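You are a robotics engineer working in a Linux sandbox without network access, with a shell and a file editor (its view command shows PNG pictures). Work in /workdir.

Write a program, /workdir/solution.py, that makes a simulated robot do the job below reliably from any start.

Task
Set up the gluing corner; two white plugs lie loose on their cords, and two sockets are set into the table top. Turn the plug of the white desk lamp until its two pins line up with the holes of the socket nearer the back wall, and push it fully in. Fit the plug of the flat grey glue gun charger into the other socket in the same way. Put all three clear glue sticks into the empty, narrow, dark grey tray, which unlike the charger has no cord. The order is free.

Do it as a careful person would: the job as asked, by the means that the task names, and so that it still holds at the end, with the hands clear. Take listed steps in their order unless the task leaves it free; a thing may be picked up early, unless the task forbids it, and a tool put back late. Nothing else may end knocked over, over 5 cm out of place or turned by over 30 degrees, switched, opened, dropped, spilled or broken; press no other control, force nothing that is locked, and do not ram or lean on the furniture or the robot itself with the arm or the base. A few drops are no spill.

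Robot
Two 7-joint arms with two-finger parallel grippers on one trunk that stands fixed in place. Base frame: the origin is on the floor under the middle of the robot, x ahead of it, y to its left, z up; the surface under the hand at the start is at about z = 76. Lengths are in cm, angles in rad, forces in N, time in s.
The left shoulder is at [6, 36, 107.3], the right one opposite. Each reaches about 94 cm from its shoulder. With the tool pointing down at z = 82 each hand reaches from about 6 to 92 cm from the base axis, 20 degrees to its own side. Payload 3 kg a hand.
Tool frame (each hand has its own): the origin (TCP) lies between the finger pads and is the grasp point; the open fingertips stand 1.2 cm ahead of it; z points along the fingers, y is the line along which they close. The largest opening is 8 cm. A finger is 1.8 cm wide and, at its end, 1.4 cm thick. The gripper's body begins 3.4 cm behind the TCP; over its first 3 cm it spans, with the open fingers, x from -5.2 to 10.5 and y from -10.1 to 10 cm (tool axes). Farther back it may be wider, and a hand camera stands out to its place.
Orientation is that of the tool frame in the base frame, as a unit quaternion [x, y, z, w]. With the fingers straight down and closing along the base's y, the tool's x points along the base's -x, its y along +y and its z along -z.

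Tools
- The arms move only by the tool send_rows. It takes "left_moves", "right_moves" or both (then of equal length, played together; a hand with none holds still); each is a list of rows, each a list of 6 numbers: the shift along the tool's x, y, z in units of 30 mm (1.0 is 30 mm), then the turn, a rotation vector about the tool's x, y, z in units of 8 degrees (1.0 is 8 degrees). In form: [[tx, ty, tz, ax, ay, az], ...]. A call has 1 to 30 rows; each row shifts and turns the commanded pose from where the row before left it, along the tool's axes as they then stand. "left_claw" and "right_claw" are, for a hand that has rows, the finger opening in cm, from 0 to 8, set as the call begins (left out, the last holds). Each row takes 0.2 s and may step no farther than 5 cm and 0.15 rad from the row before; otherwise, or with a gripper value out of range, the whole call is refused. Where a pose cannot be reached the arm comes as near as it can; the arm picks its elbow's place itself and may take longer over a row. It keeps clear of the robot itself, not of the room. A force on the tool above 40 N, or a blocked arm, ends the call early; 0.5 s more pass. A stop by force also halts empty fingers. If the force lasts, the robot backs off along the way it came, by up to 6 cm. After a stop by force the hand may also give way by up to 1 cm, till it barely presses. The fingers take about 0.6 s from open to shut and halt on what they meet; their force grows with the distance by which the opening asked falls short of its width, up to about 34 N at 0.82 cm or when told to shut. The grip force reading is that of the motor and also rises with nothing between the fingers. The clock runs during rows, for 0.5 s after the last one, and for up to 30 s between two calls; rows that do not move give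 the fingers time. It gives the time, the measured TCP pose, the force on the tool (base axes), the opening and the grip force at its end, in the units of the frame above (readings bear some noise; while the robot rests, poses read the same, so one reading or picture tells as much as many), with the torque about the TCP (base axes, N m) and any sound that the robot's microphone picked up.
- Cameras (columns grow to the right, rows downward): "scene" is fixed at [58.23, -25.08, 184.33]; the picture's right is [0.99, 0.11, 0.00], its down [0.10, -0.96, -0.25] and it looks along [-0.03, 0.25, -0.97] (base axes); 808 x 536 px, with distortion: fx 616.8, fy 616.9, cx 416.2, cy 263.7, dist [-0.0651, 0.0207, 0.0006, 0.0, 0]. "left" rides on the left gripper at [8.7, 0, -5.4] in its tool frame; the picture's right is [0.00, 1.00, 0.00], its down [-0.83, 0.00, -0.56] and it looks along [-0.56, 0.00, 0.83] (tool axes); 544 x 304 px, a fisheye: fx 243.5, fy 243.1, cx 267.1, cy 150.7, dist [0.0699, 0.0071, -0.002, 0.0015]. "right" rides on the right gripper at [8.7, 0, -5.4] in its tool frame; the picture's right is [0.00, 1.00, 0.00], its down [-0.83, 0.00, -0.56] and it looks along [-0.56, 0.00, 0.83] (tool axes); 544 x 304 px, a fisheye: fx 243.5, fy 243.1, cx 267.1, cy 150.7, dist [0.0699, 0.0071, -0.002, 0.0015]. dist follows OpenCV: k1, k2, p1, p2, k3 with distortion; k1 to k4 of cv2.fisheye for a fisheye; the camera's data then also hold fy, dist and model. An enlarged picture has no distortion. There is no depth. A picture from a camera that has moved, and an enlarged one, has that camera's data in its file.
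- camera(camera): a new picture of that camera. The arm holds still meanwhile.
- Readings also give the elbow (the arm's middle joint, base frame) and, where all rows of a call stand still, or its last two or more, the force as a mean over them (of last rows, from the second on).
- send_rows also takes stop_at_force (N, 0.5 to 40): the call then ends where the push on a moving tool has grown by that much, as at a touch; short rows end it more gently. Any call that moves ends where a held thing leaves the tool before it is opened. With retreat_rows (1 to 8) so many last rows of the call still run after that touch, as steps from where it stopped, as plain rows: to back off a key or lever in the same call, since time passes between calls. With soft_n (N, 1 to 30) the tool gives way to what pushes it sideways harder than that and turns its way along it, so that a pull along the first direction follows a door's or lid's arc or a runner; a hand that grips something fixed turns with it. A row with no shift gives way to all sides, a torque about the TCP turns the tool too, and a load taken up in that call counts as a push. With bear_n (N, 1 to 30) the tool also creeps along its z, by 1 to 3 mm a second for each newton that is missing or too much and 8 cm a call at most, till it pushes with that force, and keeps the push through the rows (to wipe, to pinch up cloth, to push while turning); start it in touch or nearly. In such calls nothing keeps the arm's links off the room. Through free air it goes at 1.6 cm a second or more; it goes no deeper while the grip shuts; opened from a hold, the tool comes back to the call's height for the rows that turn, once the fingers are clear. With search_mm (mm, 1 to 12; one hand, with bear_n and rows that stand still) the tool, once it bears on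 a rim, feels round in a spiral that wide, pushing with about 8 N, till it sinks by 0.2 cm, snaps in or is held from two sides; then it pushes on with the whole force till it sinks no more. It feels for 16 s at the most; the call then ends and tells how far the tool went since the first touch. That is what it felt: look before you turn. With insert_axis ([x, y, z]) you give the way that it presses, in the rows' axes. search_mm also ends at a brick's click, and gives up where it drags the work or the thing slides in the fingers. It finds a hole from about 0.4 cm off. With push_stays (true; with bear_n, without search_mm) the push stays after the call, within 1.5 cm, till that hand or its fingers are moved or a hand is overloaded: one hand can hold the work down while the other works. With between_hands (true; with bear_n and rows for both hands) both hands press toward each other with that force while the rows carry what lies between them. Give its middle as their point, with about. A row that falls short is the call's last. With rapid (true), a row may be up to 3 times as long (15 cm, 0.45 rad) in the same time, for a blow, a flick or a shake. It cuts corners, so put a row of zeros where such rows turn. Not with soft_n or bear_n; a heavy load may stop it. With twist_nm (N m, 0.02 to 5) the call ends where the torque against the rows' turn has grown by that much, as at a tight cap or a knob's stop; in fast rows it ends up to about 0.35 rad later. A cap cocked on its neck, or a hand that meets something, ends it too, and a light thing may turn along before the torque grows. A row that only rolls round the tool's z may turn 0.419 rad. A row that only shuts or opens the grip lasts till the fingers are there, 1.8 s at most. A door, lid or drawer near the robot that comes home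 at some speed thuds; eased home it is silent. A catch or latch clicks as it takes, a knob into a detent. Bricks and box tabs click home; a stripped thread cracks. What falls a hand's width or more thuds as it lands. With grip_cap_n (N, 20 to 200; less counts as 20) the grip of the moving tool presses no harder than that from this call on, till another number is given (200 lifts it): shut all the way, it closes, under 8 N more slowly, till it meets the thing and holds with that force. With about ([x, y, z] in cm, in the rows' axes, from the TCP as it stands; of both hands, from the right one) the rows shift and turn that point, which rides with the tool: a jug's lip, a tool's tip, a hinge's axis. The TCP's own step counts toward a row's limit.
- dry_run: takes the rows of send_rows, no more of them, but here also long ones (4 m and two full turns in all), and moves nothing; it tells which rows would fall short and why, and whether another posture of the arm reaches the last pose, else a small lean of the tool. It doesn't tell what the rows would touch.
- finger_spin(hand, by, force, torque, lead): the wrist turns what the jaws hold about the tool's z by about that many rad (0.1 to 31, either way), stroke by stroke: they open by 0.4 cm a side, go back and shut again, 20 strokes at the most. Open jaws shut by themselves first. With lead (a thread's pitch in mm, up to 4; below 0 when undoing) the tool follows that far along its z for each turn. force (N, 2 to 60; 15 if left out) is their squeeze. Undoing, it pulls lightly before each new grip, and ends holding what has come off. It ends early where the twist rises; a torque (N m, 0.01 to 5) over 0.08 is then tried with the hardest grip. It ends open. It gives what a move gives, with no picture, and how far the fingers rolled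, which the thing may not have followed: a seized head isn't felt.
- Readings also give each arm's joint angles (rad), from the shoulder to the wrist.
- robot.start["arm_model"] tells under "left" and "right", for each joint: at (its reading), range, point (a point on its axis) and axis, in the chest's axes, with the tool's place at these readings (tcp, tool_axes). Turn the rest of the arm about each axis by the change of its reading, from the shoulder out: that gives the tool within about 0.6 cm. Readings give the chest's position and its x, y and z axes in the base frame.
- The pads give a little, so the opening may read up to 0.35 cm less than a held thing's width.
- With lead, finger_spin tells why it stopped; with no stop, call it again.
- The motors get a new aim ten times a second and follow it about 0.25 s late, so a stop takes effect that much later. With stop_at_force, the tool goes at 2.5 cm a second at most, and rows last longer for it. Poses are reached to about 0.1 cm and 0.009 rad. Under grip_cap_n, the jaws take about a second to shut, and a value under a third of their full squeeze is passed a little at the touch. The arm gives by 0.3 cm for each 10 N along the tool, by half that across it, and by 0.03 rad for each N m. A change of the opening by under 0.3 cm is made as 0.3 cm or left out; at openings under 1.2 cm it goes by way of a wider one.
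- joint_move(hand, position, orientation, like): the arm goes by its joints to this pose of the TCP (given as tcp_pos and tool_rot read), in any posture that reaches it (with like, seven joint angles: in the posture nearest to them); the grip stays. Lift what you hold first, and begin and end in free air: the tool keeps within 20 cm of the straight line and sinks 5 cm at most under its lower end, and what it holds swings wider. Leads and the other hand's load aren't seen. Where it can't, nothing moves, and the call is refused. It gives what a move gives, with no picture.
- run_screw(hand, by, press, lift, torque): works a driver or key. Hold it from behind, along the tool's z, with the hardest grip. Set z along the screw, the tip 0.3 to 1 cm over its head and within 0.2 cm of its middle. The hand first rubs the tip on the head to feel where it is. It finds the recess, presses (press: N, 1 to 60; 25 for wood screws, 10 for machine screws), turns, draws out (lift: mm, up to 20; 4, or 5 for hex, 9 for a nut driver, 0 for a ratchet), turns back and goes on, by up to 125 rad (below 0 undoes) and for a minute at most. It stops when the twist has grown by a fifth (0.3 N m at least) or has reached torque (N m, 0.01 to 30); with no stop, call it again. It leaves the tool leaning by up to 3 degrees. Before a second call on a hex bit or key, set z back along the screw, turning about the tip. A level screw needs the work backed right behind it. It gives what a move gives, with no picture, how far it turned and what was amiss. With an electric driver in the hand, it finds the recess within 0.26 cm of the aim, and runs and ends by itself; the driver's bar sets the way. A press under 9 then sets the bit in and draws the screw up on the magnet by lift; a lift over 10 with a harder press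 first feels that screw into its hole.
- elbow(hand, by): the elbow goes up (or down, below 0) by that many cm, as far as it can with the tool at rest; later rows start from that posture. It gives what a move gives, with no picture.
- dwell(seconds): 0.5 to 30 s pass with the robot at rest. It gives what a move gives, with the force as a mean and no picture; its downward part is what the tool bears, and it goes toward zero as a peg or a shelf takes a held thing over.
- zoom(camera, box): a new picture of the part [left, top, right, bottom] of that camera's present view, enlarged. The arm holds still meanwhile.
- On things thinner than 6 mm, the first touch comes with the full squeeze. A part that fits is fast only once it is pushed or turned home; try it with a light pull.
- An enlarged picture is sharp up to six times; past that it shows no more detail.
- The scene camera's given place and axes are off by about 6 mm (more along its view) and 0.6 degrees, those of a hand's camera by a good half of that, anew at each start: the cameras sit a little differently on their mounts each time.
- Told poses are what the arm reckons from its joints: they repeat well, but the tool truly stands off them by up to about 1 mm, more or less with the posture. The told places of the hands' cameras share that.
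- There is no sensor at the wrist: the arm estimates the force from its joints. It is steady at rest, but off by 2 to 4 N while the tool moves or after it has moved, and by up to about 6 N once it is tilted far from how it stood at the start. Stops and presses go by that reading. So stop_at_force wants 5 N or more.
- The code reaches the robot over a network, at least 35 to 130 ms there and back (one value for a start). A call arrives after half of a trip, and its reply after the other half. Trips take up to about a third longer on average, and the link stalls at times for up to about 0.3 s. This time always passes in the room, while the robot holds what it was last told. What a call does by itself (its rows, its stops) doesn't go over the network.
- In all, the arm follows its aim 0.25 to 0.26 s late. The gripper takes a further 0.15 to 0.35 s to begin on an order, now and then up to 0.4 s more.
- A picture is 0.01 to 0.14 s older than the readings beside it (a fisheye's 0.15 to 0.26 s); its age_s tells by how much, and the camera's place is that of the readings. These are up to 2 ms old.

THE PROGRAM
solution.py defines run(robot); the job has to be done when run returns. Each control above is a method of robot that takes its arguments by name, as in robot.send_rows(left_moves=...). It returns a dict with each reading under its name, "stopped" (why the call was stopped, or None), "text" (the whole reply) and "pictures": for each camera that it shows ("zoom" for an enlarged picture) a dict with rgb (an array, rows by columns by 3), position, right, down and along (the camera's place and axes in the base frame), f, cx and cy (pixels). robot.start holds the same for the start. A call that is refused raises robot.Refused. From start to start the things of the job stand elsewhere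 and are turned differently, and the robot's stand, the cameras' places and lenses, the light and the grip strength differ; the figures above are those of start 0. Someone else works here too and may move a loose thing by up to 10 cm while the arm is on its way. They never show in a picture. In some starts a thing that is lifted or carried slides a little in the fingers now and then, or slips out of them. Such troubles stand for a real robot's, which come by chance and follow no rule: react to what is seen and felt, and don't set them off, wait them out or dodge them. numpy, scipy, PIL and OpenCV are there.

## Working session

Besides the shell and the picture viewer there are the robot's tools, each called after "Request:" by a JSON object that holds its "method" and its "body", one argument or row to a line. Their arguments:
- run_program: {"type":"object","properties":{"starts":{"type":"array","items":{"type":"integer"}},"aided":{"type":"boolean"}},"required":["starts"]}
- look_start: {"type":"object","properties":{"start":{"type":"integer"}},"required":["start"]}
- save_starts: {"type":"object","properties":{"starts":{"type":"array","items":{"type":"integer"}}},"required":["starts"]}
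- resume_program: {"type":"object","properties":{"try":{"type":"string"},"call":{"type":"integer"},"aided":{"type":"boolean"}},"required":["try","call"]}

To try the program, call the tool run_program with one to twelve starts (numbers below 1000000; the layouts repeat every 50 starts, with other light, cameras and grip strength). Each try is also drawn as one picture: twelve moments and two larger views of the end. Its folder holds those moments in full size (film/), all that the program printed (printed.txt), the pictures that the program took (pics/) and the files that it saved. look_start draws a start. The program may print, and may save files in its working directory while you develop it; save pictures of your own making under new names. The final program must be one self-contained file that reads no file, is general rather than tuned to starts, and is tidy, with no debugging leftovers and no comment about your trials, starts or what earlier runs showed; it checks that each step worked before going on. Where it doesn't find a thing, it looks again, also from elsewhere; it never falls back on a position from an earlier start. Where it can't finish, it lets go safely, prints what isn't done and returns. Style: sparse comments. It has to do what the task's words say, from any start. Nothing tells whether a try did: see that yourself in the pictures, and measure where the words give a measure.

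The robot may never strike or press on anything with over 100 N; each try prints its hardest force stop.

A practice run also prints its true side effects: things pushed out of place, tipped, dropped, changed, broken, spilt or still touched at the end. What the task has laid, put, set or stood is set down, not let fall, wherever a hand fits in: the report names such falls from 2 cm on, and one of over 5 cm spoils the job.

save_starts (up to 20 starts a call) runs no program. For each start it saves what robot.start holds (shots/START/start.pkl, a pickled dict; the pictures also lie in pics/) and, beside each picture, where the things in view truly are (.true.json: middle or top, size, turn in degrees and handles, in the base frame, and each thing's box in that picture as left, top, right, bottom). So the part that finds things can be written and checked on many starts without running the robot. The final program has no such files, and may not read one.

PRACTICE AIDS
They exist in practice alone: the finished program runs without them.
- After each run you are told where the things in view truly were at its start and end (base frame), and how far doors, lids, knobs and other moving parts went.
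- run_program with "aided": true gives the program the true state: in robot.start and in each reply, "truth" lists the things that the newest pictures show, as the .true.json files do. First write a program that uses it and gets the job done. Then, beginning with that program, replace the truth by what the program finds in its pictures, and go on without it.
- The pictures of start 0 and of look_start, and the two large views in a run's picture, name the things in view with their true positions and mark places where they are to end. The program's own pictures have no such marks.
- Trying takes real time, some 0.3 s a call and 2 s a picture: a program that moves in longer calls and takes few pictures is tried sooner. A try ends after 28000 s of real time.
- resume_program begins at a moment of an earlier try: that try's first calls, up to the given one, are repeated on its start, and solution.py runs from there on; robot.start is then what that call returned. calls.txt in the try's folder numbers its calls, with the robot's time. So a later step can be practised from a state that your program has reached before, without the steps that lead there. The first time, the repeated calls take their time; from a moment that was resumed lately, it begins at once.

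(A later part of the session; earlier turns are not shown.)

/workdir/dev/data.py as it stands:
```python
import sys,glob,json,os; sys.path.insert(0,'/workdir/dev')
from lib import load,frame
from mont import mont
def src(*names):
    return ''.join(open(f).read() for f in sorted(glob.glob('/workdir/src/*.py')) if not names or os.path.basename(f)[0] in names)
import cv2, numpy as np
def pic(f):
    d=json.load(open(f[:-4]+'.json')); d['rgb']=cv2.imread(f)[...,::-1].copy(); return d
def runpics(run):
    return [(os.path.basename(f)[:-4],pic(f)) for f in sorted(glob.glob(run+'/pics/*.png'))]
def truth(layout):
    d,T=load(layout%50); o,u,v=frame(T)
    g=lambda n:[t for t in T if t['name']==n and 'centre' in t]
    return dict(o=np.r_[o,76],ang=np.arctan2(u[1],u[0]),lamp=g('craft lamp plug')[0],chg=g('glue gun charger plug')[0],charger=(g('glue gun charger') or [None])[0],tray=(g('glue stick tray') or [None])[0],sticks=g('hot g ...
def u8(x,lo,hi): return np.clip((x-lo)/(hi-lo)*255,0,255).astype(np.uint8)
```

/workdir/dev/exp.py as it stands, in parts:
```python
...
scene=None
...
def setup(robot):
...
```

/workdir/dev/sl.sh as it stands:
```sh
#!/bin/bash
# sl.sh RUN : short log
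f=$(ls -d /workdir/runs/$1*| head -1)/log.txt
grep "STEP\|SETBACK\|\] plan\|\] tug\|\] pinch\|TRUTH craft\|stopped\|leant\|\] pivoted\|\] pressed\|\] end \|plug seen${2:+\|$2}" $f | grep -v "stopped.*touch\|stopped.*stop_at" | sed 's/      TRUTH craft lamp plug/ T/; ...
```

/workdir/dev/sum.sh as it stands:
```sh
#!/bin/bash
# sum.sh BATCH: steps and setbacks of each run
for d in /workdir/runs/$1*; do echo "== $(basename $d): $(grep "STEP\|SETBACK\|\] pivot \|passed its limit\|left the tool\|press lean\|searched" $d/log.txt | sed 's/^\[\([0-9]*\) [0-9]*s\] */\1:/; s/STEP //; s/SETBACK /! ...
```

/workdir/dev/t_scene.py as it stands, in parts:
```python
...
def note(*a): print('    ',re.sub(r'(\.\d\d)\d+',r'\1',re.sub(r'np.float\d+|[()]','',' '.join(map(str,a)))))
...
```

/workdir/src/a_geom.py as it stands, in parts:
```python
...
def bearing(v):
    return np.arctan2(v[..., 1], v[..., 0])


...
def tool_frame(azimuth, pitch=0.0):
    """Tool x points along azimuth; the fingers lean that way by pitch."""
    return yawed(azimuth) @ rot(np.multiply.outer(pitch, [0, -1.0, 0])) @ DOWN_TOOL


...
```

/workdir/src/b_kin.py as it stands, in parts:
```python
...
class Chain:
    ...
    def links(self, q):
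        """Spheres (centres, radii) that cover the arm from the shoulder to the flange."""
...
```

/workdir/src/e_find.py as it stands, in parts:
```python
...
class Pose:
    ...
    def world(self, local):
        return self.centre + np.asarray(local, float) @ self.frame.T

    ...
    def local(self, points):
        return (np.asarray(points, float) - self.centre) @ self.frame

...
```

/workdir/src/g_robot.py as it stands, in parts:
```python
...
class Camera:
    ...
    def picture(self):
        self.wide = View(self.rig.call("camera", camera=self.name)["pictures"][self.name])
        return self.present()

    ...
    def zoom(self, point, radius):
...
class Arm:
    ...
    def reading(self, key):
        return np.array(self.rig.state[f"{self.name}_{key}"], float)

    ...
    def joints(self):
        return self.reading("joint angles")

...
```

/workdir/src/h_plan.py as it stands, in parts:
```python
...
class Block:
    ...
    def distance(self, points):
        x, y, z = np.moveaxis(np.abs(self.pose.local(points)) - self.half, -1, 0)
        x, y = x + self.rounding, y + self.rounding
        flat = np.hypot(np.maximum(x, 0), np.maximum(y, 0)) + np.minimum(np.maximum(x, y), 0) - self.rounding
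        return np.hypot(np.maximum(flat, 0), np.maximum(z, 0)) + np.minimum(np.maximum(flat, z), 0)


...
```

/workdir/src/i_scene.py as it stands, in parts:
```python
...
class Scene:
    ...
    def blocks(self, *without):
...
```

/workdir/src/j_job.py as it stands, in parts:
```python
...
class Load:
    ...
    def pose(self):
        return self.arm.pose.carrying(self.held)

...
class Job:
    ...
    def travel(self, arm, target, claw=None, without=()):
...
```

```bash
cd /workdir; for b in 053 054 055; do bash dev/sum.sh $b | sed 's/ *[0-9]*:sticks//' | cut -c1-330; done; bash dev/sl.sh 053_start616 "ending\|strand" | sed -n '8,75p'
```

```text
== 053_start613: 65:lamp 100:charger 
== 053_start614: 71:lamp 111:charger 
== 053_start615: 74:lamp 111:charger 
== 053_start616: 65:lamp 73:pivot 103:press 128:!the plug stands on its cord 138:charger 174:lamp 182:pivot 220:press 259:press 276:!the plug does not go fully in 286:lamp 316:press 354:press 372:!the plug does not go fully in 387:lamp 396:pivot 425:press 454:!the plug stands on its cord 463:lamp 474:pivot 507:press 533:!the plu
Not done: the lamp's plug is not in its socket
== 053_start617: 71:lamp 103:press 125:charger 
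== 053_start619: 70:lamp 98:press 122:charger 
== 053_start621: 71:lamp 112:charger 
== 053_start622: 73:lamp 103:press 130:charger 139:SLIP 139:!the thing slipped out 151:charger 
== 053_start623: 73:lamp 81:pivot 117:charger 
== 053_start624: 71:lamp 79:pivot 116:charger 
== 053_start625: 70:lamp 109:charger 
== 053_start626: 63:lamp 71:pivot 79:pivot 106:press 129:!the plug stands on its cord 137:charger 171:lamp 179:pivot 208:press 
== 054_start627: 61:lamp 101:charger 
== 054_start628: 67:lamp 108:charger 
== 054_start629: 67:lamp 94:press 119:charger 
== 054_start630: 65:lamp 73:pivot 101:press 125:charger 
== 054_start631: 71:lamp 98:press 122:charger 
== 054_start633: 62:lamp 70:pivot 104:charger 111:SLIP 111:!the thing is stuck 121:charger 
== 054_start634: 69:lamp 77:pivot 78:SLIP 78:!the thing slipped out 92:charger 134:lamp 162:press 
== 054_start635: 64:lamp 89:press 112:charger 
== 054_start636: 28:!the tray is not where it was 45:lamp 86:charger 124:sticks 131:!the tray is not where it was 150:sticks 157:!the tray is not where it was 180:sticks 
== 054_start637: 74:lamp 112:!the pins do not find the holes 130:charger 170:lamp 
== 054_start639: 69:charger 110:lamp 120:pivot 
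== 054_start640: 64:lamp 101:charger 
== 055_start600: 44:!the glue stick is not where it was 53:lamp 61:pivot 95:charger 128:sticks 
== 055_start606: 67:charger 104:lamp 112:pivot 141:53N 165:press 
== 055_start609: 65:lamp 90:!something lies on the socket 99:charger 136:lamp 157:lamp 168:!the thing cannot be carried there in this grasp 177:lamp 196:lamp 200:!the cord cannot be reached 214:lamp 235:lamp 254:lamp 264:!the thing cannot be carried there in this grasp 273:lamp 294:lamp 298:!the cord cannot be reached 307:lamp 3
Not done: the lamp's plug is not in its socket
== 055_start641: 46:!the fingers came down on something 54:lamp 63:SLIP 63:!the thing slipped out 71:charger 107:lamp 142:sticks 
== 055_start642: 65:lamp 106:charger 
== 055_start643: 65:charger 72:!the fingers came down on something 81:lamp 89:pivot 127:charger 145:charger 173:press 
== 055_start644: 75:lamp 99:lamp 124:press 153:charger 
== 055_start645: 67:lamp 137:charger 146:SLIP 146:!the thing slipped out 158:charger 162:!the fingers came down on something 173:charger 200:press 235:press 
== 055_start646: 68:lamp 76:pivot 115:charger 
== 055_start647: 54:sticks 77:lamp 85:pivot 123:charger 
== 055_start648: 46:!the glue stick is not where it was 57:lamp 65:!the thing cannot be carried there in this grasp 80:charger 116:sticks 139:lamp 159:lamp 167:pivot 
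== 055_start649: 68:lamp 76:pivot 99:press 125:charger 
[45] plan left 3.98 grasp [3.50 0.00 1.17] 15.00 skew 0.00 goal [-48.54 17.99 0.55] turn -81.10
[64]  T err [-0.06 -0.06 0.03] z 78.00 yaw err 0.19 tilt 19.32 true 23
[65] STEP lamp
[65] ending 171 24.32 24.32 [-9.63 6.71] [0.00 0.00]
[65] ending -9 37.56 37.56 [-9.63 6.71] [0.00 0.00]
[65] ending 351 31.62 31.62 [-9.63 6.71] [0.00 0.00]
[65] plan 6.77 grasp [0.00 0.00 0.70] 0.00 skew 0.00 goal [-6.39 0.00 1.99] turn 170.60
[67] plug seen [-0.05 -0.00 -0.08] 0.52 22.63
[67]  T err [-0.07 -0.09 -0.03] z 78.00 yaw err -0.37 tilt 22.63 true 23
[67] plan 6.16 grasp [0.00 0.00 0.70] 0.00 skew 0.00 goal [-6.39 0.00 1.99] turn 171.09
[71]  T err [0.01 -0.02 0.03] z 78.00 yaw err 0.26 tilt 21.84 true 23
[73]  T err [-0.00 -0.04 0.02] z 80.50 yaw err 0.43 tilt 23.55 true 23
[76]  T err [0.04 0.11 0.05] z 80.10 yaw err -0.28 tilt 28.79 true 29
[78] pivoted [-14.25 17.08 5.93] [-0.50 0.99 0.32] lean [29.48 21.68] rel [0.77 -35.32 -0.54]
[81]  T err [-0.06 0.23 -0.10] z 80.80 yaw err 0.08 tilt 9.76 true 4
[84]  T err [-0.02 0.13 -0.05] z 82.20 yaw err 0.13 tilt 4.07 true 6
[86]  T err [0.03 0.14 -0.01] z 80.60 yaw err 0.33 tilt 4.27 true 4
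[90]     row 6  changed by as much as was asked; the commanded pose now l
[91]     row 2 (right hand): it sank and bears again, or is held from two sides; the commanded pose is now t
[101]  T err [0.02 0.12 -0.03] z 77.90 yaw err -0.07 tilt 4.53 true 3
[101] end 1.18 [19.00 0.50 -0.89] False
[107]     row 9  changed by as much as was asked; the commanded pose now l
[115] pressed [-0.26 -0.02 0.71] False
[118]  T err [0.03 0.07 -0.11] z 77.80 yaw err -0.40 tilt 0.00 true 1
[127]  T err [0.09 -0.09 -0.38] z 77.80 yaw err 0.44 tilt 0.00 true 1
[128] strand [[2.79 1.88] [4.17 2.46] [5.41 3.31] [6.85 3.70]]
[128] SETBACK the plug stands on its cord
[137]  T err [0.10 -0.09 -0.39] z 77.80 yaw err 0.35 tilt 0.00 true 1
[138] STEP charger
[138] ending 94 0.47 0.47 [-29.34 2.37] [0.00 0.00]
[138] ending 274 12.85 12.85 [-29.34 2.37] [0.00 0.00]
[138] plan 0.63 grasp [0.00 0.00 0.70] 0.00 skew 0.00 goal [-19.50 -0.00 1.20] turn 93.96
[140] plug seen [-0.00 0.15 0.21] 0.50 1.62
[140] plan 0.30 grasp [0.00 0.00 0.70] 0.00 skew 0.00 goal [-19.50 -0.00 1.20] turn 94.34
[155]     row 7  changed by as much as was asked; the commanded pose now l
[163] end 1.88 [6.49 2.16 0.81] True
[174]  T err [0.10 -0.09 -0.39] z 77.80 yaw err 0.35 tilt 0.00 true 1
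[174] STEP lamp
[174] ending 180 7.85 7.85 [0.02 -0.02] [0.00 0.00]
[174] ending -180 24.95 24.95 [0.02 -0.02] [0.00 0.00]
[174] plan 12.45 grasp [0.00 0.00 0.70] -30.00 skew 0.00 goal [-6.39 0.00 1.99] turn 179.84
[176] plug seen [-0.20 -0.01 0.36] 0.36 0.00
[176]  T err [-0.10 -0.10 -0.03] z 77.80 yaw err -0.50 tilt 0.00 true 1
[176] plan 8.24 grasp [0.00 0.60 0.55] -20.00 skew 0.00 goal [-6.39 0.00 1.99] turn 180.70
[180]  T err [-0.17 0.03 -0.21] z 77.80 yaw err -0.32 tilt 10.44 true 2
[182]  T err [-0.01 -0.01 -0.01] z 80.20 yaw err 0.52 tilt 1.35 true 2
[185]  T err [0.03 0.05 0.06] z 80.00 yaw err 0.40 tilt 28.67 true 29
[187] pivoted [-3.74 6.45 1.38] [-0.16 0.27 0.13] lean [9.47 24.68] rel [2.12 -58.20 0.25]
[190]  T err [-0.03 0.13 0.05] z 81.20 yaw err 0.00 tilt 6.98 true 16
[193]  T err [-0.05 0.17 0.10] z 82.00 yaw err -0.20 tilt 1.53 true 10
[195]  T err [0.05 0.06 0.03] z 80.50 yaw err 0.03 tilt 4.32 true 9
[201]  T err [0.07 0.09 0.05] z 78.50 yaw err 0.19 tilt 2.46 true 7
[201] end 0.50 [-0.30 -0.58 10.43] False
[203]  T err [-0.08 0.11 0.05] z 81.00 yaw err -0.27 tilt 1.97 true 7
[207]  T err [-0.10 0.17 0.12] z 82.00 yaw err 0.41 tilt 1.79 true 9
[209]  T err [-0.06 0.13 -0.03] z 80.50 yaw err 0.06 tilt 1.48 true 10
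[212]     row 6  changed by as much as was asked; the commanded pose now l
[213]     row 2 (right hand): it sank and bears again, or is held from two sides; the commanded pose is now t
[218]  T err [-0.10 0.05 -0.47] z 78.60 yaw err 0.16 tilt 1.56 true 11
[218] end 0.92 [3.04 -0.65 1.86] False
[225]     row 7  changed by as much as was asked; the commanded pose now l
[235] pressed [-0.28 -0.15 1.18] False
[238]  T err [0.08 0.04 0.01] z 78.20 yaw err 0.18 tilt 0.00 true 3
[247]  T err [0.06 -0.07 -0.09] z 78.20 yaw err -0.38 tilt 0.00 true 3
[248] strand [[-2.74 -1.97] [-3.60 -3.14] [-4.98 -3.72] [-6.45 -4.02]]
[248] tug [-3.80 5.12 1.60] [-6.78 5.00 1.60] 8.03 148.00 2.10
[253] pinch -0.20 0.49
[254]     row 3  changed by as much as was asked; the commanded pose now l
```

```bash
cd /workdir && cat dev/fs.py dev/fz.py; cat src/f_cord.py
```

```text
# fs.py cols RUN:index ... : survey top views near the sockets, with reach arcs
from replay import *
imgs=[]
for a in sys.argv[2:]:
    run,ks=a.split(':'); R=list(records('*'+run,['survey']))
    for k in ks.split(','):
        r=R[int(k)]; S=r.scene; top=table_view(r.views,S.table,78,0.07,(-28,10),(-10,28))
        im=np.clip((top.rgb/np.median(top.rgb)-0.25)*190,0,255).astype(np.uint8)[...,::-1].copy()
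        for rad in (85,90): cv2.polylines(im,[np.rint(top.pixels(np.array([6,-36,78])+rad*heading(np.linspace(-1,1,99)))).astype(np.int32)],False,(0,160,0),1)
        P=lambda p:tuple(int(v) for v in top.pixels(p))
        for n,c in zip(PLUGS,((0,0,255),(255,0,0))):
            if n in S.plugs:
                cv2.line(im,P(S.plugs[n].centre),P(S.plugs[n].world([0,-2,0])),c,2)
                for q in S.cords[n][::3]: cv2.circle(im,P(r.views[0].at_height(q,78)),2,c,-1)
        imgs.append(label(im[::-1].copy(),'%d/%d'%(r.start,r.n)))
cols=int(sys.argv[1]); W=min(1560//cols,540); sheet(imgs,cols,(W,W))
# fz.py cols RUN:index:u:v:r ... : enlarged survey top views
from replay import *
imgs=[]
for a in sys.argv[2:]:
    run,k,u,v,h=a.split(':'); u,v,h=float(u),float(v),float(h); r=list(records('*'+run,['survey']))[int(k)]; S=r.scene
    top=table_view(r.views,S.table,77,h/260,(u-h,u+h),(v-h,v+h))
    im=np.clip((top.rgb/np.median(top.rgb)-0.25)*190,0,255).astype(np.uint8)[...,::-1].copy()
    imgs.append(label(im[::-1].copy(),'%d/%d'%(r.start,r.n)))
cols=int(sys.argv[1]); W=min(1560//cols,520); sheet(imgs,cols,(W,W))
# ---------------------------------------------------------------- cords

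CORD_LENGTH = {"lamp": 21.5, "charger": 19.5}
CORD_STEP, CORD_Z = 0.5, TABLE_Z + 1
CORD_TURNS = 32
OUTLET = {"lamp": np.array([0.5, 8.0, 0.6]), "charger": np.array([5.9, 0, -0.4])}
FRICTION = {"plug": 0.01, "lamp": 0.6, "charger": 0.03}
FOLD = np.array([[0, -5, 0], [0, -1, 0]])


def cord_maps(top):
    """For each direction, how much each place looks like a white cord running that way."""
    reach = int(0.9 / top.step)
    y, x = np.mgrid[-reach:reach + 1, -reach:reach + 1] * top.step
    maps = []
    for angle in np.arange(CORD_TURNS // 2) * 2 * np.pi / CORD_TURNS:
        along, across = x * np.cos(angle) + y * np.sin(angle), y * np.cos(angle) - x * np.sin(angle)
        bands = [np.exp(-0.5 * ((across - at) / width) ** 2 - 0.5 * (along / 0.25) ** 2)
                 for at, width in ((0, 0.12), (-0.42, 0.08), (0.42, 0.08))]
        middle, left, right = (cv2.filter2D(top.grey, -1, band / band.sum()) for band in bands)
        maps.append(np.minimum(middle - left, middle - right))
    white = np.clip((0.13 + np.median(top.blue) - top.blurred(0.15, top.blue)) / 0.06, 0, 1)
    maps = np.maximum(maps, 0)
    return white * np.tanh(maps / 0.08) * (maps / (maps.max(0) + 0.005)) ** 2


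def trace_cord(top, maps, covered, starts, ways, length):
    """The likeliest paths of a cord from one of these points on, step by step; covered places count as neutral."""
    px, turn = top.pixels(np.atleast_2d(starts)), bearing(np.atleast_2d(ways)) - top.angle
    gain, steps = np.zeros(len(px)), []
    bends = np.array([-0.9, -0.6, -0.4, -0.2, 0, 0.2, 0.4, 0.6, 0.9, np.pi])
    cost = np.minimum(1.2 * bends ** 2 + 0.2 * np.abs(bends), 3.0)
    size = np.array(top.grey.shape[::-1])
    for _ in range(int(length / CORD_STEP)):
        parent = np.repeat(np.arange(len(px)), len(bends))
        turn = (turn[:, None] + bends).ravel()
        px = px[parent] + heading(turn)[:, :2] * CORD_STEP / top.step
        column, row = np.clip(np.rint(px).astype(int), 0, size - 1).T
        k = np.rint(turn / (2 * np.pi) * CORD_TURNS).astype(int) % CORD_TURNS
        look = maps[k % len(maps), row, column]
        look = np.where(covered[row, column], np.maximum(look, 0.35), look)
        gain = (gain[:, None] - cost).ravel() + 2 * (np.minimum(look, 0.6) - 0.6)
        order = np.argsort(-gain)
        cell = (np.rint(px[order] * top.step / 0.25) @ [1, 1000] * CORD_TURNS + k[order]).astype(int)
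        keep = order[np.sort(np.unique(cell, return_index=True)[1])[:6000]]
        px, turn, gain = px[keep], turn[keep], gain[keep]
        steps.append((top.world(px), turn + top.angle, gain, parent[keep]))
    return steps


def cord_to(steps, end, least, most):
    """The traced path of about this length that best ends at a point, if that is known, with its score."""
    options = []
    for n, (points, _, gain, _) in enumerate(steps):
        length = (n + 1) * CORD_STEP
        value = gain - 0.6 * max(least - length, 0) - 3 * max(length - most, 0)
        if end is not None:
            value -= 4 * np.maximum(norm((points - end)[:, :2]) - 0.8, 0)
        options.append((value.max(), n, value.argmax()))
    score, n, k = max(options)
    path = []
    for points, _, _, parent in steps[n::-1]:
        path.append(points[k])
        k = parent[k]
    return score, np.array(path[::-1])


class Cord:
    """A plug, its cord and its device as a level chain whose joints spring back to their present bends.

    A state is the plug's place and the bearings of the links. Length that is not seen lies folded under the plug."""

    LINKS, HELD = 11, 30.0

    def __init__(self, name, plug, path, device, friction):
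        points = np.concatenate([[plug.world(SLEEVE_END)], path[:-1], [device.world(OUTLET[name])]])[:, :2]
        if len(path) and len(path) * CORD_STEP < CORD_LENGTH[name] - 5:
            points = np.insert(points, 1, plug.centre[:2] + (FOLD @ yawed(plug.yaw).T)[:, :2], 0)
        free = points[np.flatnonzero(norm(points - plug.centre[:2]) < 2.6).max(initial=0):] - plug.centre[:2]
        self.wound = np.unwrap(np.r_[0, bearing(free) - bearing(-plug.frame[:, 1])])[-1]
        along = np.r_[0, np.cumsum(norm(np.diff(points, axis=0)))]
        points = np.stack([np.interp(np.linspace(0, along[-1], self.LINKS + 1), along, x) for x in points.T], 1)
        links = np.diff(np.concatenate([[plug.centre[:2]], points, [device.centre[:2]]]), axis=0)
        self.lengths, self.rest = norm(links), np.r_[plug.centre[:2], np.unwrap(bearing(links))][None]
        self.friction = friction
        ends = self.ends(self.rest)
        for growth in [max((CORD_LENGTH[name] - 1.5) / along[-1], 1) ** 0.125] * 8:
            self.lengths[1:-1] *= growth
            self.rest = self.settle(self.rest, ends, [self.HELD] * 2)

    def joints(self, states):
        first = np.insert(states[..., None, :2], 2, TABLE_Z + 0.5, -1)
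        return np.cumsum(np.concatenate([first, self.lengths[:, None] * heading(states[..., 2:])], -2), -2)

    def ends(self, states):
        return np.concatenate([self.joints(states)[:, [0, -1], :2], states[:, [2, -1], None]], 2)

    def winding(self, trail):
        """How far the cord runs round its plug in the end, counted from the sleeve."""
        joints = self.joints(trail)
        angles = np.unwrap(bearing(joints[:, :, -2] - joints[:, :, 0]), axis=0) - trail[:, :, 2]
        return self.wound + angles[-1] - angles[0]

    def strain(self, states):
        return norm(np.diff((states - self.rest)[:, 2:])) ** 2

    def settle(self, states, ends, frictions):
        """Lets the chain spring back as far as friction at its ends allows."""
        size, scale = states.shape[1], np.array([[1, 1, 1.5], [1, 1, 3.5]])
        bend = np.diff(np.eye(size)[2:], axis=0)
        spring, damping = bend.T @ bend, np.diag(0.3 * (np.arange(size) > 1))
        J = np.zeros((len(states), 2, 3, size))
        J[:, :, [0, 1], [0, 1]] = J[:, 0, 2, 2] = J[:, 1, 2, -1] = 1
        for _ in range(6):
            error = (ends - self.ends(states)) * scale
            weight = np.sqrt(np.minimum(frictions / (norm(error) + 0.05), 10))[..., None]
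            J[:, 1, :2, 2:] = inv(self.lengths[:, None] * heading(states[:, 2:] + np.pi / 2)[..., :2])
            A = (J * (scale * weight)[..., None]).reshape(-1, 6, size)
            pull = turned(inv(A), (error * weight).reshape(-1, 6)) - (states - self.rest) @ spring
            states = states + np.linalg.solve(inv(A) @ A + spring + damping, pull[..., None])[..., 0]
        return states

    def carry(self, *legs):
        """The states that the chain goes through while the plug is shifted and turned, leg by leg."""
        trail = [np.repeat(self.rest, len(legs[0]), 0)]
        plug = self.ends(trail[0])[:, 0]
        for move in np.repeat(legs, 20, 0) / 20:
            plug = plug + move
            ends = np.stack([plug, self.ends(trail[-1])[:, 1]], 1)
            trail.append(self.settle(trail[-1], ends, [self.HELD, self.friction]))
        return np.array(trail)

    def release(self, states):
        for _ in range(10):
            states = self.settle(states, self.ends(states), [FRICTION["plug"], self.friction])
        return states
```

```bash
cd /workdir/dev && python3 fs.py 4 053_start616:0,2,4,5,7,9 055_start609:0,2,4,5,6,7
```

```text
(no output)
```

View /workdir/dev/a.png

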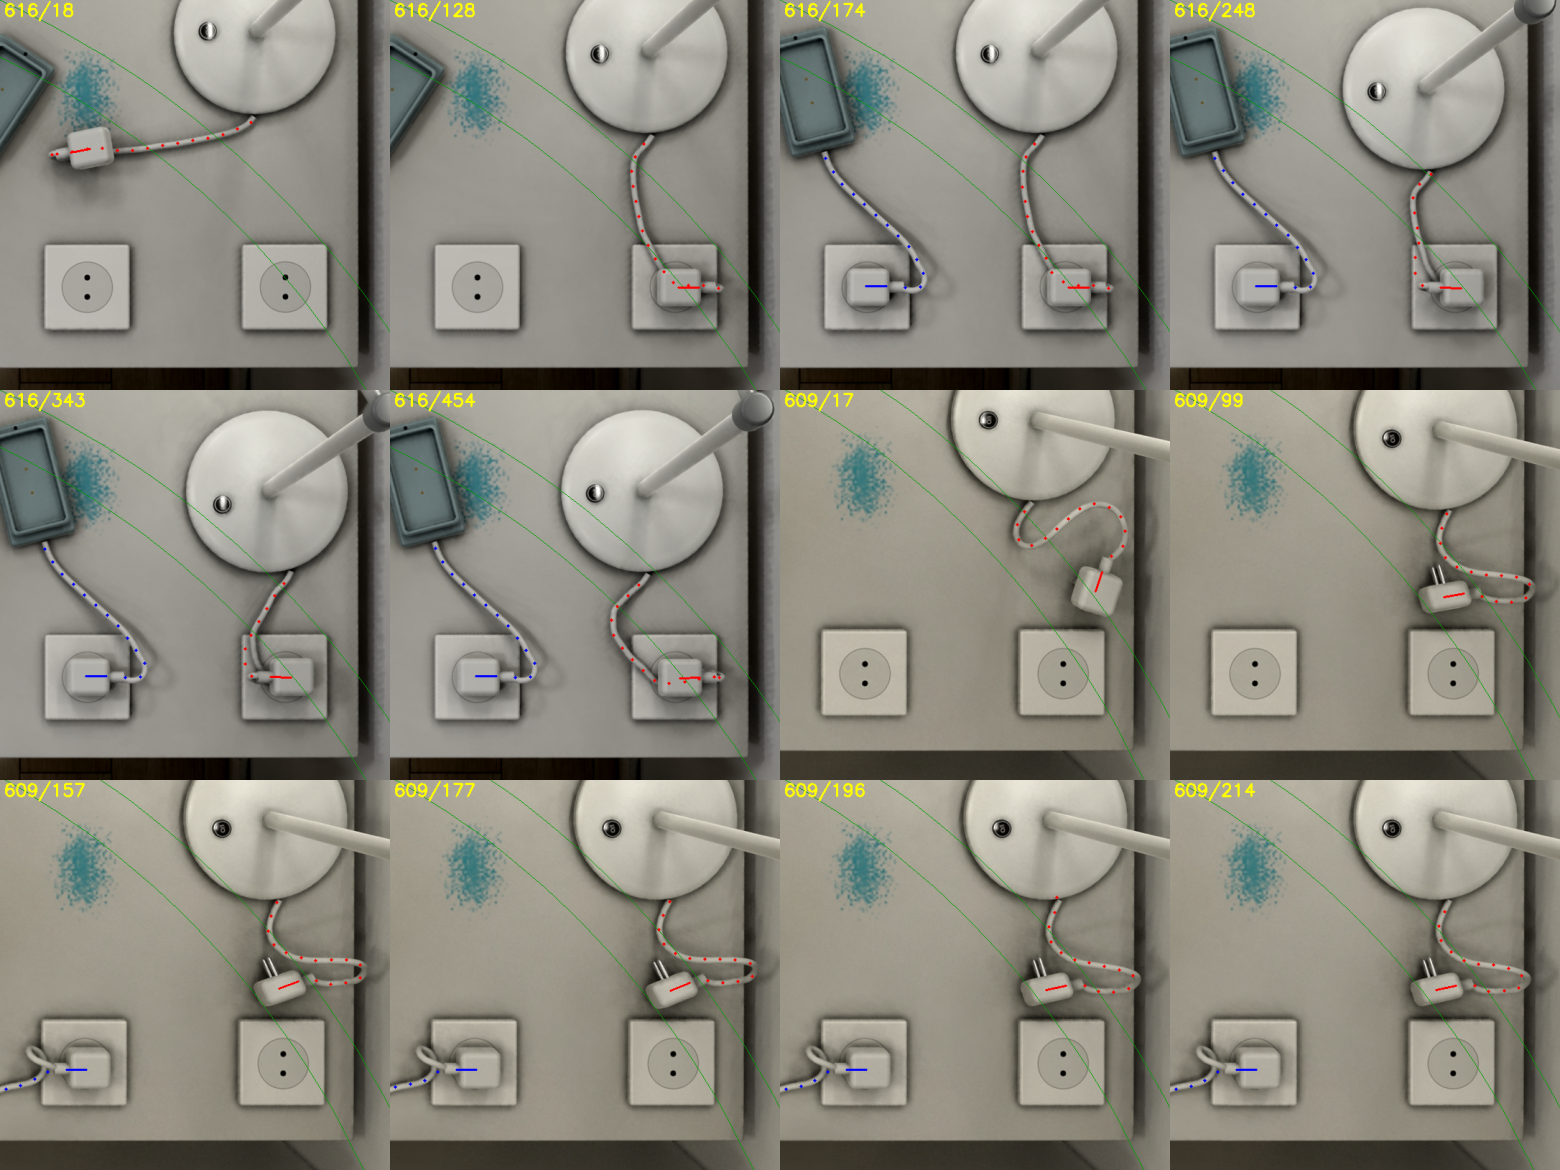

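```bash
cd /workdir && sed -n '/^\[65 /,/^\[9[0-4] .*lamps/p' runs/055_start609/log.txt | grep -v "text:\|travel\|socket" | cut -c1-150 | head -40; bash dev/sl.sh 055_start609 "let go\|carry cost\|gap" | sed -n '/^\[136\] STEP/,$p' | grep -v " T err\|plug seen" | head -50; ls runs/055_start609/pics | grep zoom.png | tr -d 'a-z._' | tr '\n' ' ' | cut -c100-700
```

```text
[65 109s] boxes (1.90 0.76 1.34 1.40) (1.16 1.66 0.76 0.73)
[65 109s] plugs (((2.00 9.00) 1.03 3.90 -164.50 20.50 19.50) ((-54.00 5.00) 1.03 -174.40 -0.70 20.50 17.00))
[65 109s]       TRUTH craft lamp plug err [0.17 0.16 0.05] z 78.10 yaw err -0.02 tilt 2.48 true 0
[65 109s]       TRUTH glue gun charger plug err [-0.10 0.08 -0.02] z 78.10 yaw err 0.63 tilt 12.69 true 12
[65 109s] sticks (((-51.40 19.80) 0.27) ((-24.10 0.70) 0.17) ((-39.20 -0.80) 0.09) ((-54.40 54.00) 0.16) ((-47.20 27.40) 0.10) ((-58.00 25.30) 0.35) (
[65 109s] STEP lamp
[65 109s] ending -73 4.89 4.89 [1.15 4.31] [0.00 0.00]
[65 109s] ending 107 12.35 12.35 [1.15 4.31] [0.00 0.00]
[65 109s] plan right 15.02 grasp [0.71 0.71 0.40] 42.00 skew 0.00 goal [-3.66 9.28 2.20] turn 0.00
[68 142s] plug seen [-0.20 -0.30 -0.04] 0.52 2.88
[68 142s]       TRUTH craft lamp plug err [-0.05 -0.18 0.01] z 78.10 yaw err -0.20 tilt 2.88 true 0
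[68 142s] plan right 12.89 grasp [0.00 0.60 0.55] 51.00 skew -22.00 goal [0.00 0.00 1.20] turn -72.56
[71 151s] gap 3.59
[72 151s] held [0.46 0.04 1.44] was [-0.07 0.01 0.77] [0.38 -0.11 0.14] 0.55
[72 151s]       TRUTH craft lamp plug err [-0.04 -0.10 0.01] z 78.10 yaw err 0.04 tilt 0.48 true 2
[73 154s] gap 3.59
[74 154s] held [0.45 0.04 1.52] was [0.46 0.04 1.44] [-0.25 1.02 0.05] 0.52
[74 154s]       TRUTH craft lamp plug err [-0.01 -0.04 -0.10] z 80.60 yaw err -0.08 tilt 1.26 true 2
[74 154s] carry cost 0.00 0.83 turn -50.57
[74 154s] seat tilt 0.00 via [nan nan] [0.00 0.00]
[77 161s] gap 3.59
[78 161s] held [0.47 -0.02 1.45] was [0.45 0.04 1.52] [0.25 -2.24 -1.03] 0.53
[78 161s]       TRUTH craft lamp plug err [-0.15 0.05 -0.11] z 82.20 yaw err -0.30 tilt 2.29 true 3
[79 163s] gap 3.59
[80 163s] held [0.46 0.05 1.53] was [0.47 -0.02 1.45] [0.19 1.83 0.73] 0.49
[80 163s]       TRUTH craft lamp plug err [-0.09 -0.00 -0.04] z 80.60 yaw err -0.08 tilt 0.66 true 3
[81 165s]    stopped: stopped in row 1 (right hand): the arm was blocked (forearm on something outside); the commanded pose is now t
[82 167s]    stopped: stopped in row 1 (right hand): the arm was blocked (forearm on something outside); the commanded pose is now t
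[85 170s]    stopped: stopped in row 3 (right hand): the arm was blocked; the commanded pose is now the measured one
[85 170s] touch -0.93 [-0.74 0.54 0.81]
[86 172s] carry cost 0.44 1.24 turn 20.79
[88 176s] let go 3.59
[98 185s] lamps (((-2.20 24.20 -0.90) -165 0.88) ((-31.80 -42.40 11.10) 107 0.35))
[99 185s] boxes (1.89 0.77 1.21 1.40) (1.16 1.67 0.73 0.73)
[99 185s] plugs (((-54.00 5.00) 1.03 -186.90 -0.80 21.00 17.00) ((-1.00 8.00) 0.85 0.40 -160.90 20.00 18.50))
[99 185s]       TRUTH craft lamp plug err [0.14 0.12 -0.19] z 77.80 yaw err 1.06 tilt 69.10 true 70
[99 185s]       TRUTH glue gun charger plug err [-0.10 0.07 -0.03] z 78.10 yaw err 0.51 tilt 12.68 true 12
[99 185s] sticks (((-51.40 19.80) 0.16) ((-24.10 0.50) 0.13) ((-55.10 57.00) 0.18) ((-39.70 -0.60) 0.09) ((-65.40 -5.40) 0.17) ((-63.80 -5.20) 0.18) (
[99 185s] STEP charger
[99 185s] ending -163 79.27 28.83 [-32.00 21.65] [0.00 0.00]
[136] STEP lamp
[138] plan 25.12 grasp [0.50 1.26 0.34] -11.06 skew 0.00 goal [-1.41 7.70 1.05] turn 0.00
[140] plan 28.57 grasp [0.50 1.26 0.34] -9.13 skew 0.00 goal [-1.28 7.45 1.09] turn 0.00
[142]     row 2  changed by as much as was asked; the commanded pose now l
[144] carry cost 20.10 0.02 turn -0.12
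[146] let go 2.40
[157] STEP lamp
[157] plan 35.29 grasp [0.50 1.26 0.34] -9.13 skew 0.00 goal [-0.77 7.64 1.03] turn 0.00
[159] plan 30.99 grasp [0.50 1.26 0.34] -11.06 skew 0.00 goal [-0.77 7.34 1.09] turn 0.00
[163] carry cost 22.88 54.10 turn 0.00
[164] carry cost 20.05 1.48 turn 0.00
[166] let go 2.40
[168] SETBACK the thing cannot be carried there in this grasp
[177] STEP lamp
[177] plan 34.84 grasp [0.50 1.26 0.34] -11.06 skew 0.00 goal [-0.62 7.45 1.04] turn 0.00
[179] plan 33.14 grasp [0.50 1.26 0.34] -11.06 skew 0.00 goal [-3.56 7.50 1.11] turn 0.00
[183] carry cost 26.48 0.83 turn -0.13
[185] let go 2.40
[196] STEP lamp
[198] plan 34.91 grasp [0.50 1.26 0.34] -11.06 skew 0.00 goal [-2.08 7.45 1.05] turn 0.00
[200] SETBACK the cord cannot be reached
[214] STEP lamp
[216] plan 39.09 grasp [0.50 1.26 0.34] -11.06 skew 0.00 goal [-2.09 7.47 1.05] turn 0.00
[218] plan 42.20 grasp [0.50 1.26 0.34] -9.13 skew 0.00 goal [-2.15 7.27 1.03] turn 0.00
[222] carry cost 31.73 2.12 turn 0.00
[224] let go 2.40
[235] STEP lamp
[235] plan 43.51 grasp [0.50 1.26 0.34] -11.06 skew 0.00 goal [-1.70 7.65 1.02] turn 0.00
[237] plan 42.39 grasp [0.50 1.26 0.34] -11.06 skew 0.00 goal [-1.76 7.38 1.04] turn 0.00
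[241] carry cost 34.78 1.63 turn 0.12
[243] let go 2.40
[254] STEP lamp
[254] plan 46.65 grasp [0.50 1.26 0.34] -11.06 skew 0.00 goal [-1.55 7.78 1.03] turn 0.00
[256] plan 47.90 grasp [0.50 1.26 0.34] -9.13 skew 0.00 goal [-1.58 7.56 1.10] turn 0.00
[260] carry cost 37.88 52.99 turn 0.00
[261] carry cost 11.31 52.99 turn 0.00
[262] let go 2.40
[264] SETBACK the thing cannot be carried there in this grasp
[273] STEP lamp
[275] plan 47.90 grasp [0.50 1.26 0.34] -11.06 skew 0.00 goal [-1.26 7.64 1.04] turn 0.00
[277] plan 48.81 grasp [0.50 1.26 0.34] -11.06 skew 0.00 goal [-1.27 7.49 1.08] turn 0.00
[281] carry cost 40.76 2.07 turn 0.00
[283] let go 2.40
[294] STEP lamp
[294] plan 35.68 grasp [1.03 0.00 1.62] -35.00 skew 0.00 goal [-1.05 7.88 1.85] turn 30.00
[298] SETBACK the cord cannot be reached
[307] STEP lamp
[309] SETBACK the cord cannot be reached
 076 077 078 082 087 089 093 094 096 111 112 113 114 115 116 117 120 124 126 130 131 133 146 152 153 154 155 156 157 158 161 163 175 176 177 178 179 180 181 184 197 198 199 200 201 202 203 206 218 219 220 221 222 223 224 227 229 238 239 240 241 242 243 244 247 249 261 262 263 264 265 266 267 270 281 282 283 284 285 286 287 289 301 302 303 304 305 306 307 309 312 323 324 325 326 327 328 329 331 333 337 338 339 340 341 342 343 345 348 349 350 351 352 353 354 355 
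```

```bash
cd /workdir && cat dev/exp.py dev/e9.py; cat src/b_kin.py; sed -n 72,88p runs/055_start609/calls.txt; sed -n '/^\[7[4-9] /,/^\[86 /p' runs/055_start609/log.txt | grep text: | cut -c1-220
```

```text
# exp.py SCRIPT [RUN SURVEY_INDEX]: experiment build; embeds the arm model, cameras and a recorded scene
import sys,glob,pickle,base64; sys.path.insert(0,'/workdir/dev')
from data import *
st=truth(0)['start']
keep={'arm_model':st['arm_model'],'chest position':st['chest position']}
scene=None
if len(sys.argv)>2:
    run=glob.glob('/workdir/runs/*'+sys.argv[2])[-1]; R=[]
    with open(run+'/dump.pkl','rb') as f:
        try:
            while True: R.append(pickle.load(f))
        except EOFError: pass
    scene=[r for r in R if r[0]=='survey'][int(sys.argv[3])][3][1]; keep['view']=scene['views'][1][0][1]; scene=scene['scene']
s=src()+open('/workdir/dev/dbg.py').read()+'''
import pickle,base64
_KEEP,_SCENE=pickle.loads(base64.b64decode(%r))
def _make(x):
    t,v=x
    if t=='pose': return Pose(*v)
    if t=='view': return None
    if t=='scene':
        o=Scene(_make(v['table'])); vars(o).update({k:_make(w) for k,w in v.items()}); return o
    if t=='dict': return {k:_make(w) for k,w in v.items()}
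    if t=='list': return [_make(w) for w in v]
    return v
def tr(J,name,cam="right"):
    J.rig.call("camera",camera=cam)
    t=[t for t in _S["truth"] if t["name"].endswith(name) and "centre" in t]
    return t[0] if t else None
def show(J,tag,name="lamp plug",cam="right"):
    t=tr(J,name,cam); a=J.rig.arms[0]
    note(tag,"gap %%.2f"%%a.gap,"F",a.force,"tcp",a.pose.centre,"yaw %%.0f"%%np.degrees(a.point[5]),t and (t["centre"],t["yaw"],t["tilt"],norm(np.array(t["centre"][:2])-[6,-36]))); return t
class _R:
    def __init__(s,robot):
        s.robot=robot; s.start={**robot.start,**robot.dwell(seconds=0.5),**_KEEP}
        s.start['pictures']={c:robot.camera(camera=c)['pictures'][c] for c in('scene','left','right')}
    def __getattr__(s,k): return getattr(s.robot,k)
def setup(robot):
    J=Job(_R(robot))
    if _SCENE:
        J.scene=_make(_SCENE)
        for n,h in J.scene.homes.items(): J.scene.plugs[n]=h
        J.scene.told_apart=bool(J.scene.homes); c=J.rig.overhead; v=_KEEP['view']; c.shift=c.wide.axes@(v['position']-c.wide.position); c.turn=-rotvec(v['axes']@c.wide.axes.T)
    else: J.find_table()
    J.stowed=3
    return J
def cont(robot):
    J=setup(robot); J.find_table=J.measure_sockets=Scene.read_sticks=lambda *a,**k:None; J.scene.sticks=[]; J.scene.mirages=[]
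    J.work(); print(J.undone())
''' % base64.b64encode(pickle.dumps((keep,scene)))+open(sys.argv[1]).read()
compile(s,'solution.py','exec'); open('/workdir/solution.py','w').write(s)
run = cont
# ---------------------------------------------------------------- arm model

class Chain:
    """Kinematics of one arm, for whole batches of postures."""

    def __init__(self, model, chest):
        self.zero = np.array(model["at"])
        self.low, self.high = np.array(model["range"]).T
        self.points = np.array(model["point"]) + chest
        self.axes = unit(model["axis"])
        self.tcp = np.array(model["tcp"]) + chest
        self.frame = Rotation.from_matrix(np.array(model["tool_axes"]).T).as_matrix()
        self.shoulder = self.points[1]
        cross = np.cross(self.axes[:, None], np.eye(3)).transpose(0, 2, 1)
        self.cross, self.cross2 = cross, cross @ cross

    def forward(self, q):
        R, t = np.tile(np.eye(3), (len(q), 1, 1)), np.zeros((len(q), 3))
        sin, cos = np.sin(q - self.zero), np.cos(q - self.zero)
        points, axes = [], []
        for i in range(7):
            points.append(R @ self.points[i] + t)
            axes.append(R @ self.axes[i])
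            R = R @ (np.eye(3) + sin[:, i, None, None] * self.cross[i]
                     + (1 - cos[:, i, None, None]) * self.cross2[i])
            t = points[-1] - R @ self.points[i]
        return R @ self.tcp + t, R @ self.frame, np.stack(points, 1), np.stack(axes, 1)

    def track(self, q, p, R, rounds=3):
        """Least-change joint steps toward a pose, as the arm itself takes them."""
        low, high = self.low + 0.03, self.high - 0.03
        low[3] = 0.47
        for k in range(rounds + 1):
            now_p, now_R, points, axes = self.forward(q)
            slip = np.cross(now_R, R, axis=1).sum(2) / 2
            error = np.concatenate([(p - now_p) / 100, slip], 1)
            if k == rounds:
                return q, np.maximum(norm(p - now_p), 20 * norm(slip))
            J = inv(np.concatenate([np.cross(axes, now_p[:, None] - points) / 100, axes], 2))
            for _ in range(2):
                solved = np.linalg.solve(J @ inv(J) + 2e-5 * np.eye(6), error[..., None])
                step = (inv(J) @ solved)[..., 0]
                free = ((q > low) | (step > 0)) & ((q < high) | (step < 0))
                if free.all():
                    break
                J = J * free[:, None]
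            step *= np.minimum(1, 0.25 / (np.abs(step).max(1, keepdims=True) + 1e-9))
            q = np.clip(q + step, low, high)

    def overturn(self, wrist):
        """How far these angles of the last joint lie beyond its range."""
        return np.maximum(self.low[6] - wrist, wrist - self.high[6])

    def spare_reach(self, p, R):
        """How much farther the arm could stretch with the tool at this pose."""
        z = R[..., 2]
        d = self.shoulder - p + 20.7 * z
        along = dot(d, z)
        return 71.95 - np.hypot(along, norm(d - along[..., None] * z) - 8.8)

    def links(self, q):
        """Spheres (centres, radii) that cover the arm from the shoulder to the flange."""
        p, R, points, axes = self.forward(q)
        shoulder, upper, elbow, wrist = (points[:, i] for i in (1, 2, 3, 5))
        fore = axes[:, 4] * np.sign(dot(axes[:, 4], wrist - elbow))[:, None]
        side, z = axes[:, 5], R[..., 2]
        balls = [(shoulder + f * (upper - shoulder), 6.5) for f in (0.3, 0.55, 0.8)]
        balls += [(elbow + s * axes[:, 3], 6.2) for s in (-5, 0, 5)]
        balls += [(wrist - s * fore, 5.8) for s in (32, 27, 22)]
        balls += [(wrist - s * fore + 8 * side, r) for s, r in ((19, 3.6), (14, 3.4), (9, 3.8), (4, 4.4))]
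        balls += [(wrist + s * side, 5.0) for s in (0, 4, 7.5)]
        balls += [(p - s * z, 4.7) for s in (13, 16.5, 20.7, 24.5)]
        return np.stack([c for c, _ in balls], 1), np.array([r for _, r in balls])


def hand_spheres(gap):
    """Spheres (centres in the tool frame, radii) that cover the hand, its camera and fingers."""
    balls = [(x, y, z, 1.2) for y in (-9, -6.8, -4.5, -2.2, 0, 2.2, 4.5, 6.8, 9)
             for z, w in ((-4.7, 0.8), (-7.2, 1.0), (-9.5, 1.6)) for x in (-w, w)]
    balls += [(x, y, z, 0.6) for x in (-4.7, -3.2) for y in (-1.4, 0, 1.4) for z in (-5.0, -6.4, -7.8)]
    balls += [(9.1, 0, -6.7, 2.2), (6.3, 0, -8.3, 1.0), (-4.6, 4.6, -12.6, 2.8), (-4.6, -4.6, -12.6, 1.0)]
    body = len(balls)
    for s in (-1, 1):
        balls += [(x, s * (gap / 2 + y), z, 0.4) for x in (-0.5, 0.5) for y in (0.4, 1.0) for z in (0.8, 0)]
        balls += [(0, s * (gap / 2 + y), z, r) for y, z, r in ((1.2, -1.2, 0.95), (1.8, -2.5, 1.05))]
    balls = np.array(balls)
    return balls[:, :3], balls[:, 3], body


72 151.2 s zoom
73 153.5 s send_rows
74 153.6 s zoom
75 158.6 s send_rows
76 160.7 s elbow
77 160.8 s zoom
78 161.2 s zoom
79 163.4 s send_rows
80 163.5 s zoom
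81 165.4 s send_rows
82 166.6 s send_rows
83 167.4 s send_rows
84 168.6 s send_rows
85 169.6 s send_rows
86 171.7 s send_rows
87 174.8 s send_rows
88 176.4 s send_rows
[76 161s]    text: right hand out of reach, approached as far as the arm can: row 1
[81 165s]    text: the right forearm leant on something, up to 20 N
[82 167s]    text: the right forearm leant on something, up to 20 N
[83 167s]    text: the right forearm leant on something, up to 23 N
[84 169s]    text: the right forearm leant on something, up to 22 N
[85 170s]    text: the right forearm leant on something, up to 31 N
[86 172s]    text: the right forearm leant on something, up to 5 N
```

```bash
cd /workdir && grep -c "leant" runs/05[2-5]*/log.txt | grep -v ":0"; grep -h "leant" runs/05[2-5]*/log.txt | cut -c1-100 | head -20; cat > dev/e11.py <<'E'
def run(robot):
    J=setup(robot); a=J.rig.arms[0]
    note("joints",a.joints,"elbow",a.reading("elbow"),"tcp",a.pose.centre, a.pose.frame)
    c,r=a.chain.links(a.joints[None]); B=J.scene.blocks()
    for p,q in zip(c[0],r): note(J.scene.table.local(p),q,[round(float(b.distance(p)-q),1) for b in B[:3]])
    J.rig.overhead.picture(); J.rig.overhead.zoom(J.scene.table.world([-20,-12,10]),28)
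    l=J.rig.arms[1]
    tgt=J.scene.table.world([-30,-17,14]); 
    pos=J.scene.table.world([-45,18,22]); d=tgt-pos
    J.travel(l,Pose(pos,tool_frame(bearing(d)+np.pi,0.7)))
    l.camera.picture(); l.camera.zoom(tgt,22)
E
python3 dev/exp.py dev/e11.py 055_start609 1
```

```text
runs/055_start609/log.txt:6
runs/055_start649/log.txt:2
[81 165s]    text: the right forearm leant on something, up to 20 N
[82 167s]    text: the right forearm leant on something, up to 20 N
[83 167s]    text: the right forearm leant on something, up to 23 N
[84 169s]    text: the right forearm leant on something, up to 22 N
[85 170s]    text: the right forearm leant on something, up to 31 N
[86 172s]    text: the right forearm leant on something, up to 5 N
[95 173s]    text: the right forearm leant on something, up to 25 N
[96 175s]    text: the right forearm leant on something, up to 27 N
```

Request:
{"method": "resume_program", "body": {
  "try": "055_start609",
  "call": 81,
  "aided": true
}}

```text
start 609: the program crashed; ended at 172 s after 8 calls; force stops 0; side effects: task lamp plug is still touched; picture: runs/056_start609/film.png
truly, at the start (base frame, cm): glue gun charger plug middle [50.3, -7.0, 78.1], turned -146.0 degrees; socket middle [73.8, -31.9, 75.8], turned -129.0 degrees; craft lamp plug middle [96.1, -38.8, 78.1], turned 124.0 degrees; socket middle [88.9, -44.1, 75.8], turned -129.0 degrees; hot glue stick middle [69.6, 40.6, 76.3], turned -97.0 degrees; glue stick tray top [65.6, 5.7, 76.2], turned -51.0 degrees; hot glue stick middle [41.8, 6.8, 76.3], turned -132.0 degrees; hot glue stick middle [62.0, 23.3, 76.3], turned -5.0 degrees; glue stick tray middle [65.6, 5.7, 76.9], turned -51.0 degrees; glue gun charger middle [54.0, -21.0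, 77.0], turned 107.0 degrees; glue gun charger cord middle [48.9, -7.4, 76.9]; polishing cloth middle [49.2, -58.5, 88.3], its own corners [[47.5, -40.3, 88.3], [31.5, -59.5, 88.3], [50.7, -75.9, 88.3], [66.7, -56.7, 88.4]], 100% lying open; spray paint button middle [73.3, -61.1, 104.4], slid to -0.0 (shut 0.0, open 0.2); silver spray paint middle [73.3, -61.1, 95.8], turned -129.0 degrees; silicone glue mat middle [87.8, 11.5, 76.1], turned -126.0 degrees; glue gun trigger middle [86.2, 42.5, 83.6], slid to -0.0 (shut 0.0, open 0.8)
truly, at the end (base frame, cm): glue gun charger plug middle [50.3, -7.0, 78.1], turned -146.0 degrees; socket middle [73.8, -31.9, 75.8], turned -129.0 degrees; craft lamp plug middle [89.2, -43.8, 80.5], turned 52.0 degrees; socket middle [88.9, -44.1, 75.8], turned -129.0 degrees; hot glue stick middle [64.8, 4.8, 76.6], turned -51.0 degrees; glue stick tray top [65.6, 5.6, 76.2], turned -51.0 degrees; hot glue stick middle [63.9, 4.4, 76.6], turned -51.0 degrees; hot glue stick middle [65.8, 6.1, 76.6], turned -52.0 degrees; craft lamp cord middle [95.3, -39.2, 80.4]; glue stick tray middle [65.6, 5.6, 76.9], turned -51.0 degrees; craft lamp middle [102.6, -24.0, 95.9], turned -120.0 degrees; lamp key middle [98.5, -21.6, 78.0], slid to -0.0 (shut 0.0, open 0.2); silver spray paint middle [73.3, -61.1, 95.8], turned -129.0 degrees; glue gun charger cord middle [48.9, -7.4, 76.9]; glue gun charger middle [54.0, -21.0, 77.0], turned 107.0 degrees; spray paint button middle [73.3, -61.1, 104.4], slid to -0.0 (shut 0.0, open 0.2)
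truly, parts that move: spray paint button slides from 0 (shut) to 2 (open) mm: -0 at the start, -0 to -0 on the way, -0 at the end; glue gun trigger slides from 0 (shut) to 8 (open) mm: -0 at the start, -0 to -0 on the way, -0 at the end; lamp key slides from 0 (shut) to 2 (open) mm: -0 at the start, -0 to -0 on the way, -0 at the end; spray bottle trigger turns from 0 (shut) to 20 (open) degrees: -0 at the start, -0 to -0 on the way, -0 at the end; top craft chest drawer slides from 0 (shut) to 343 (open) mm: 0 at the start, 0 to 0 on the way, 0 at the end; second left findings cabinet drawer slides from 0 (shut) to 125 (open) mm: 0 at the start, 0 to 0 on the way, 0 at the end; glue gun switch slides from 0 (shut) to 7 (open) mm: 0 at the start, 0 to 0 on the way, 0 at the end
Traceback (most recent call last):
  File "solution.py", line 2738, in run
    l.camera.picture(); l.camera.zoom(tgt,22)
                        ~~~~~~~~~~~~~^^^^^^^^
  File "solution.py", line 1104, in zoom
    raise Setback(f"the {self.name} camera does not see the place")
<run_path>.Setback: the left camera does not see the place
```

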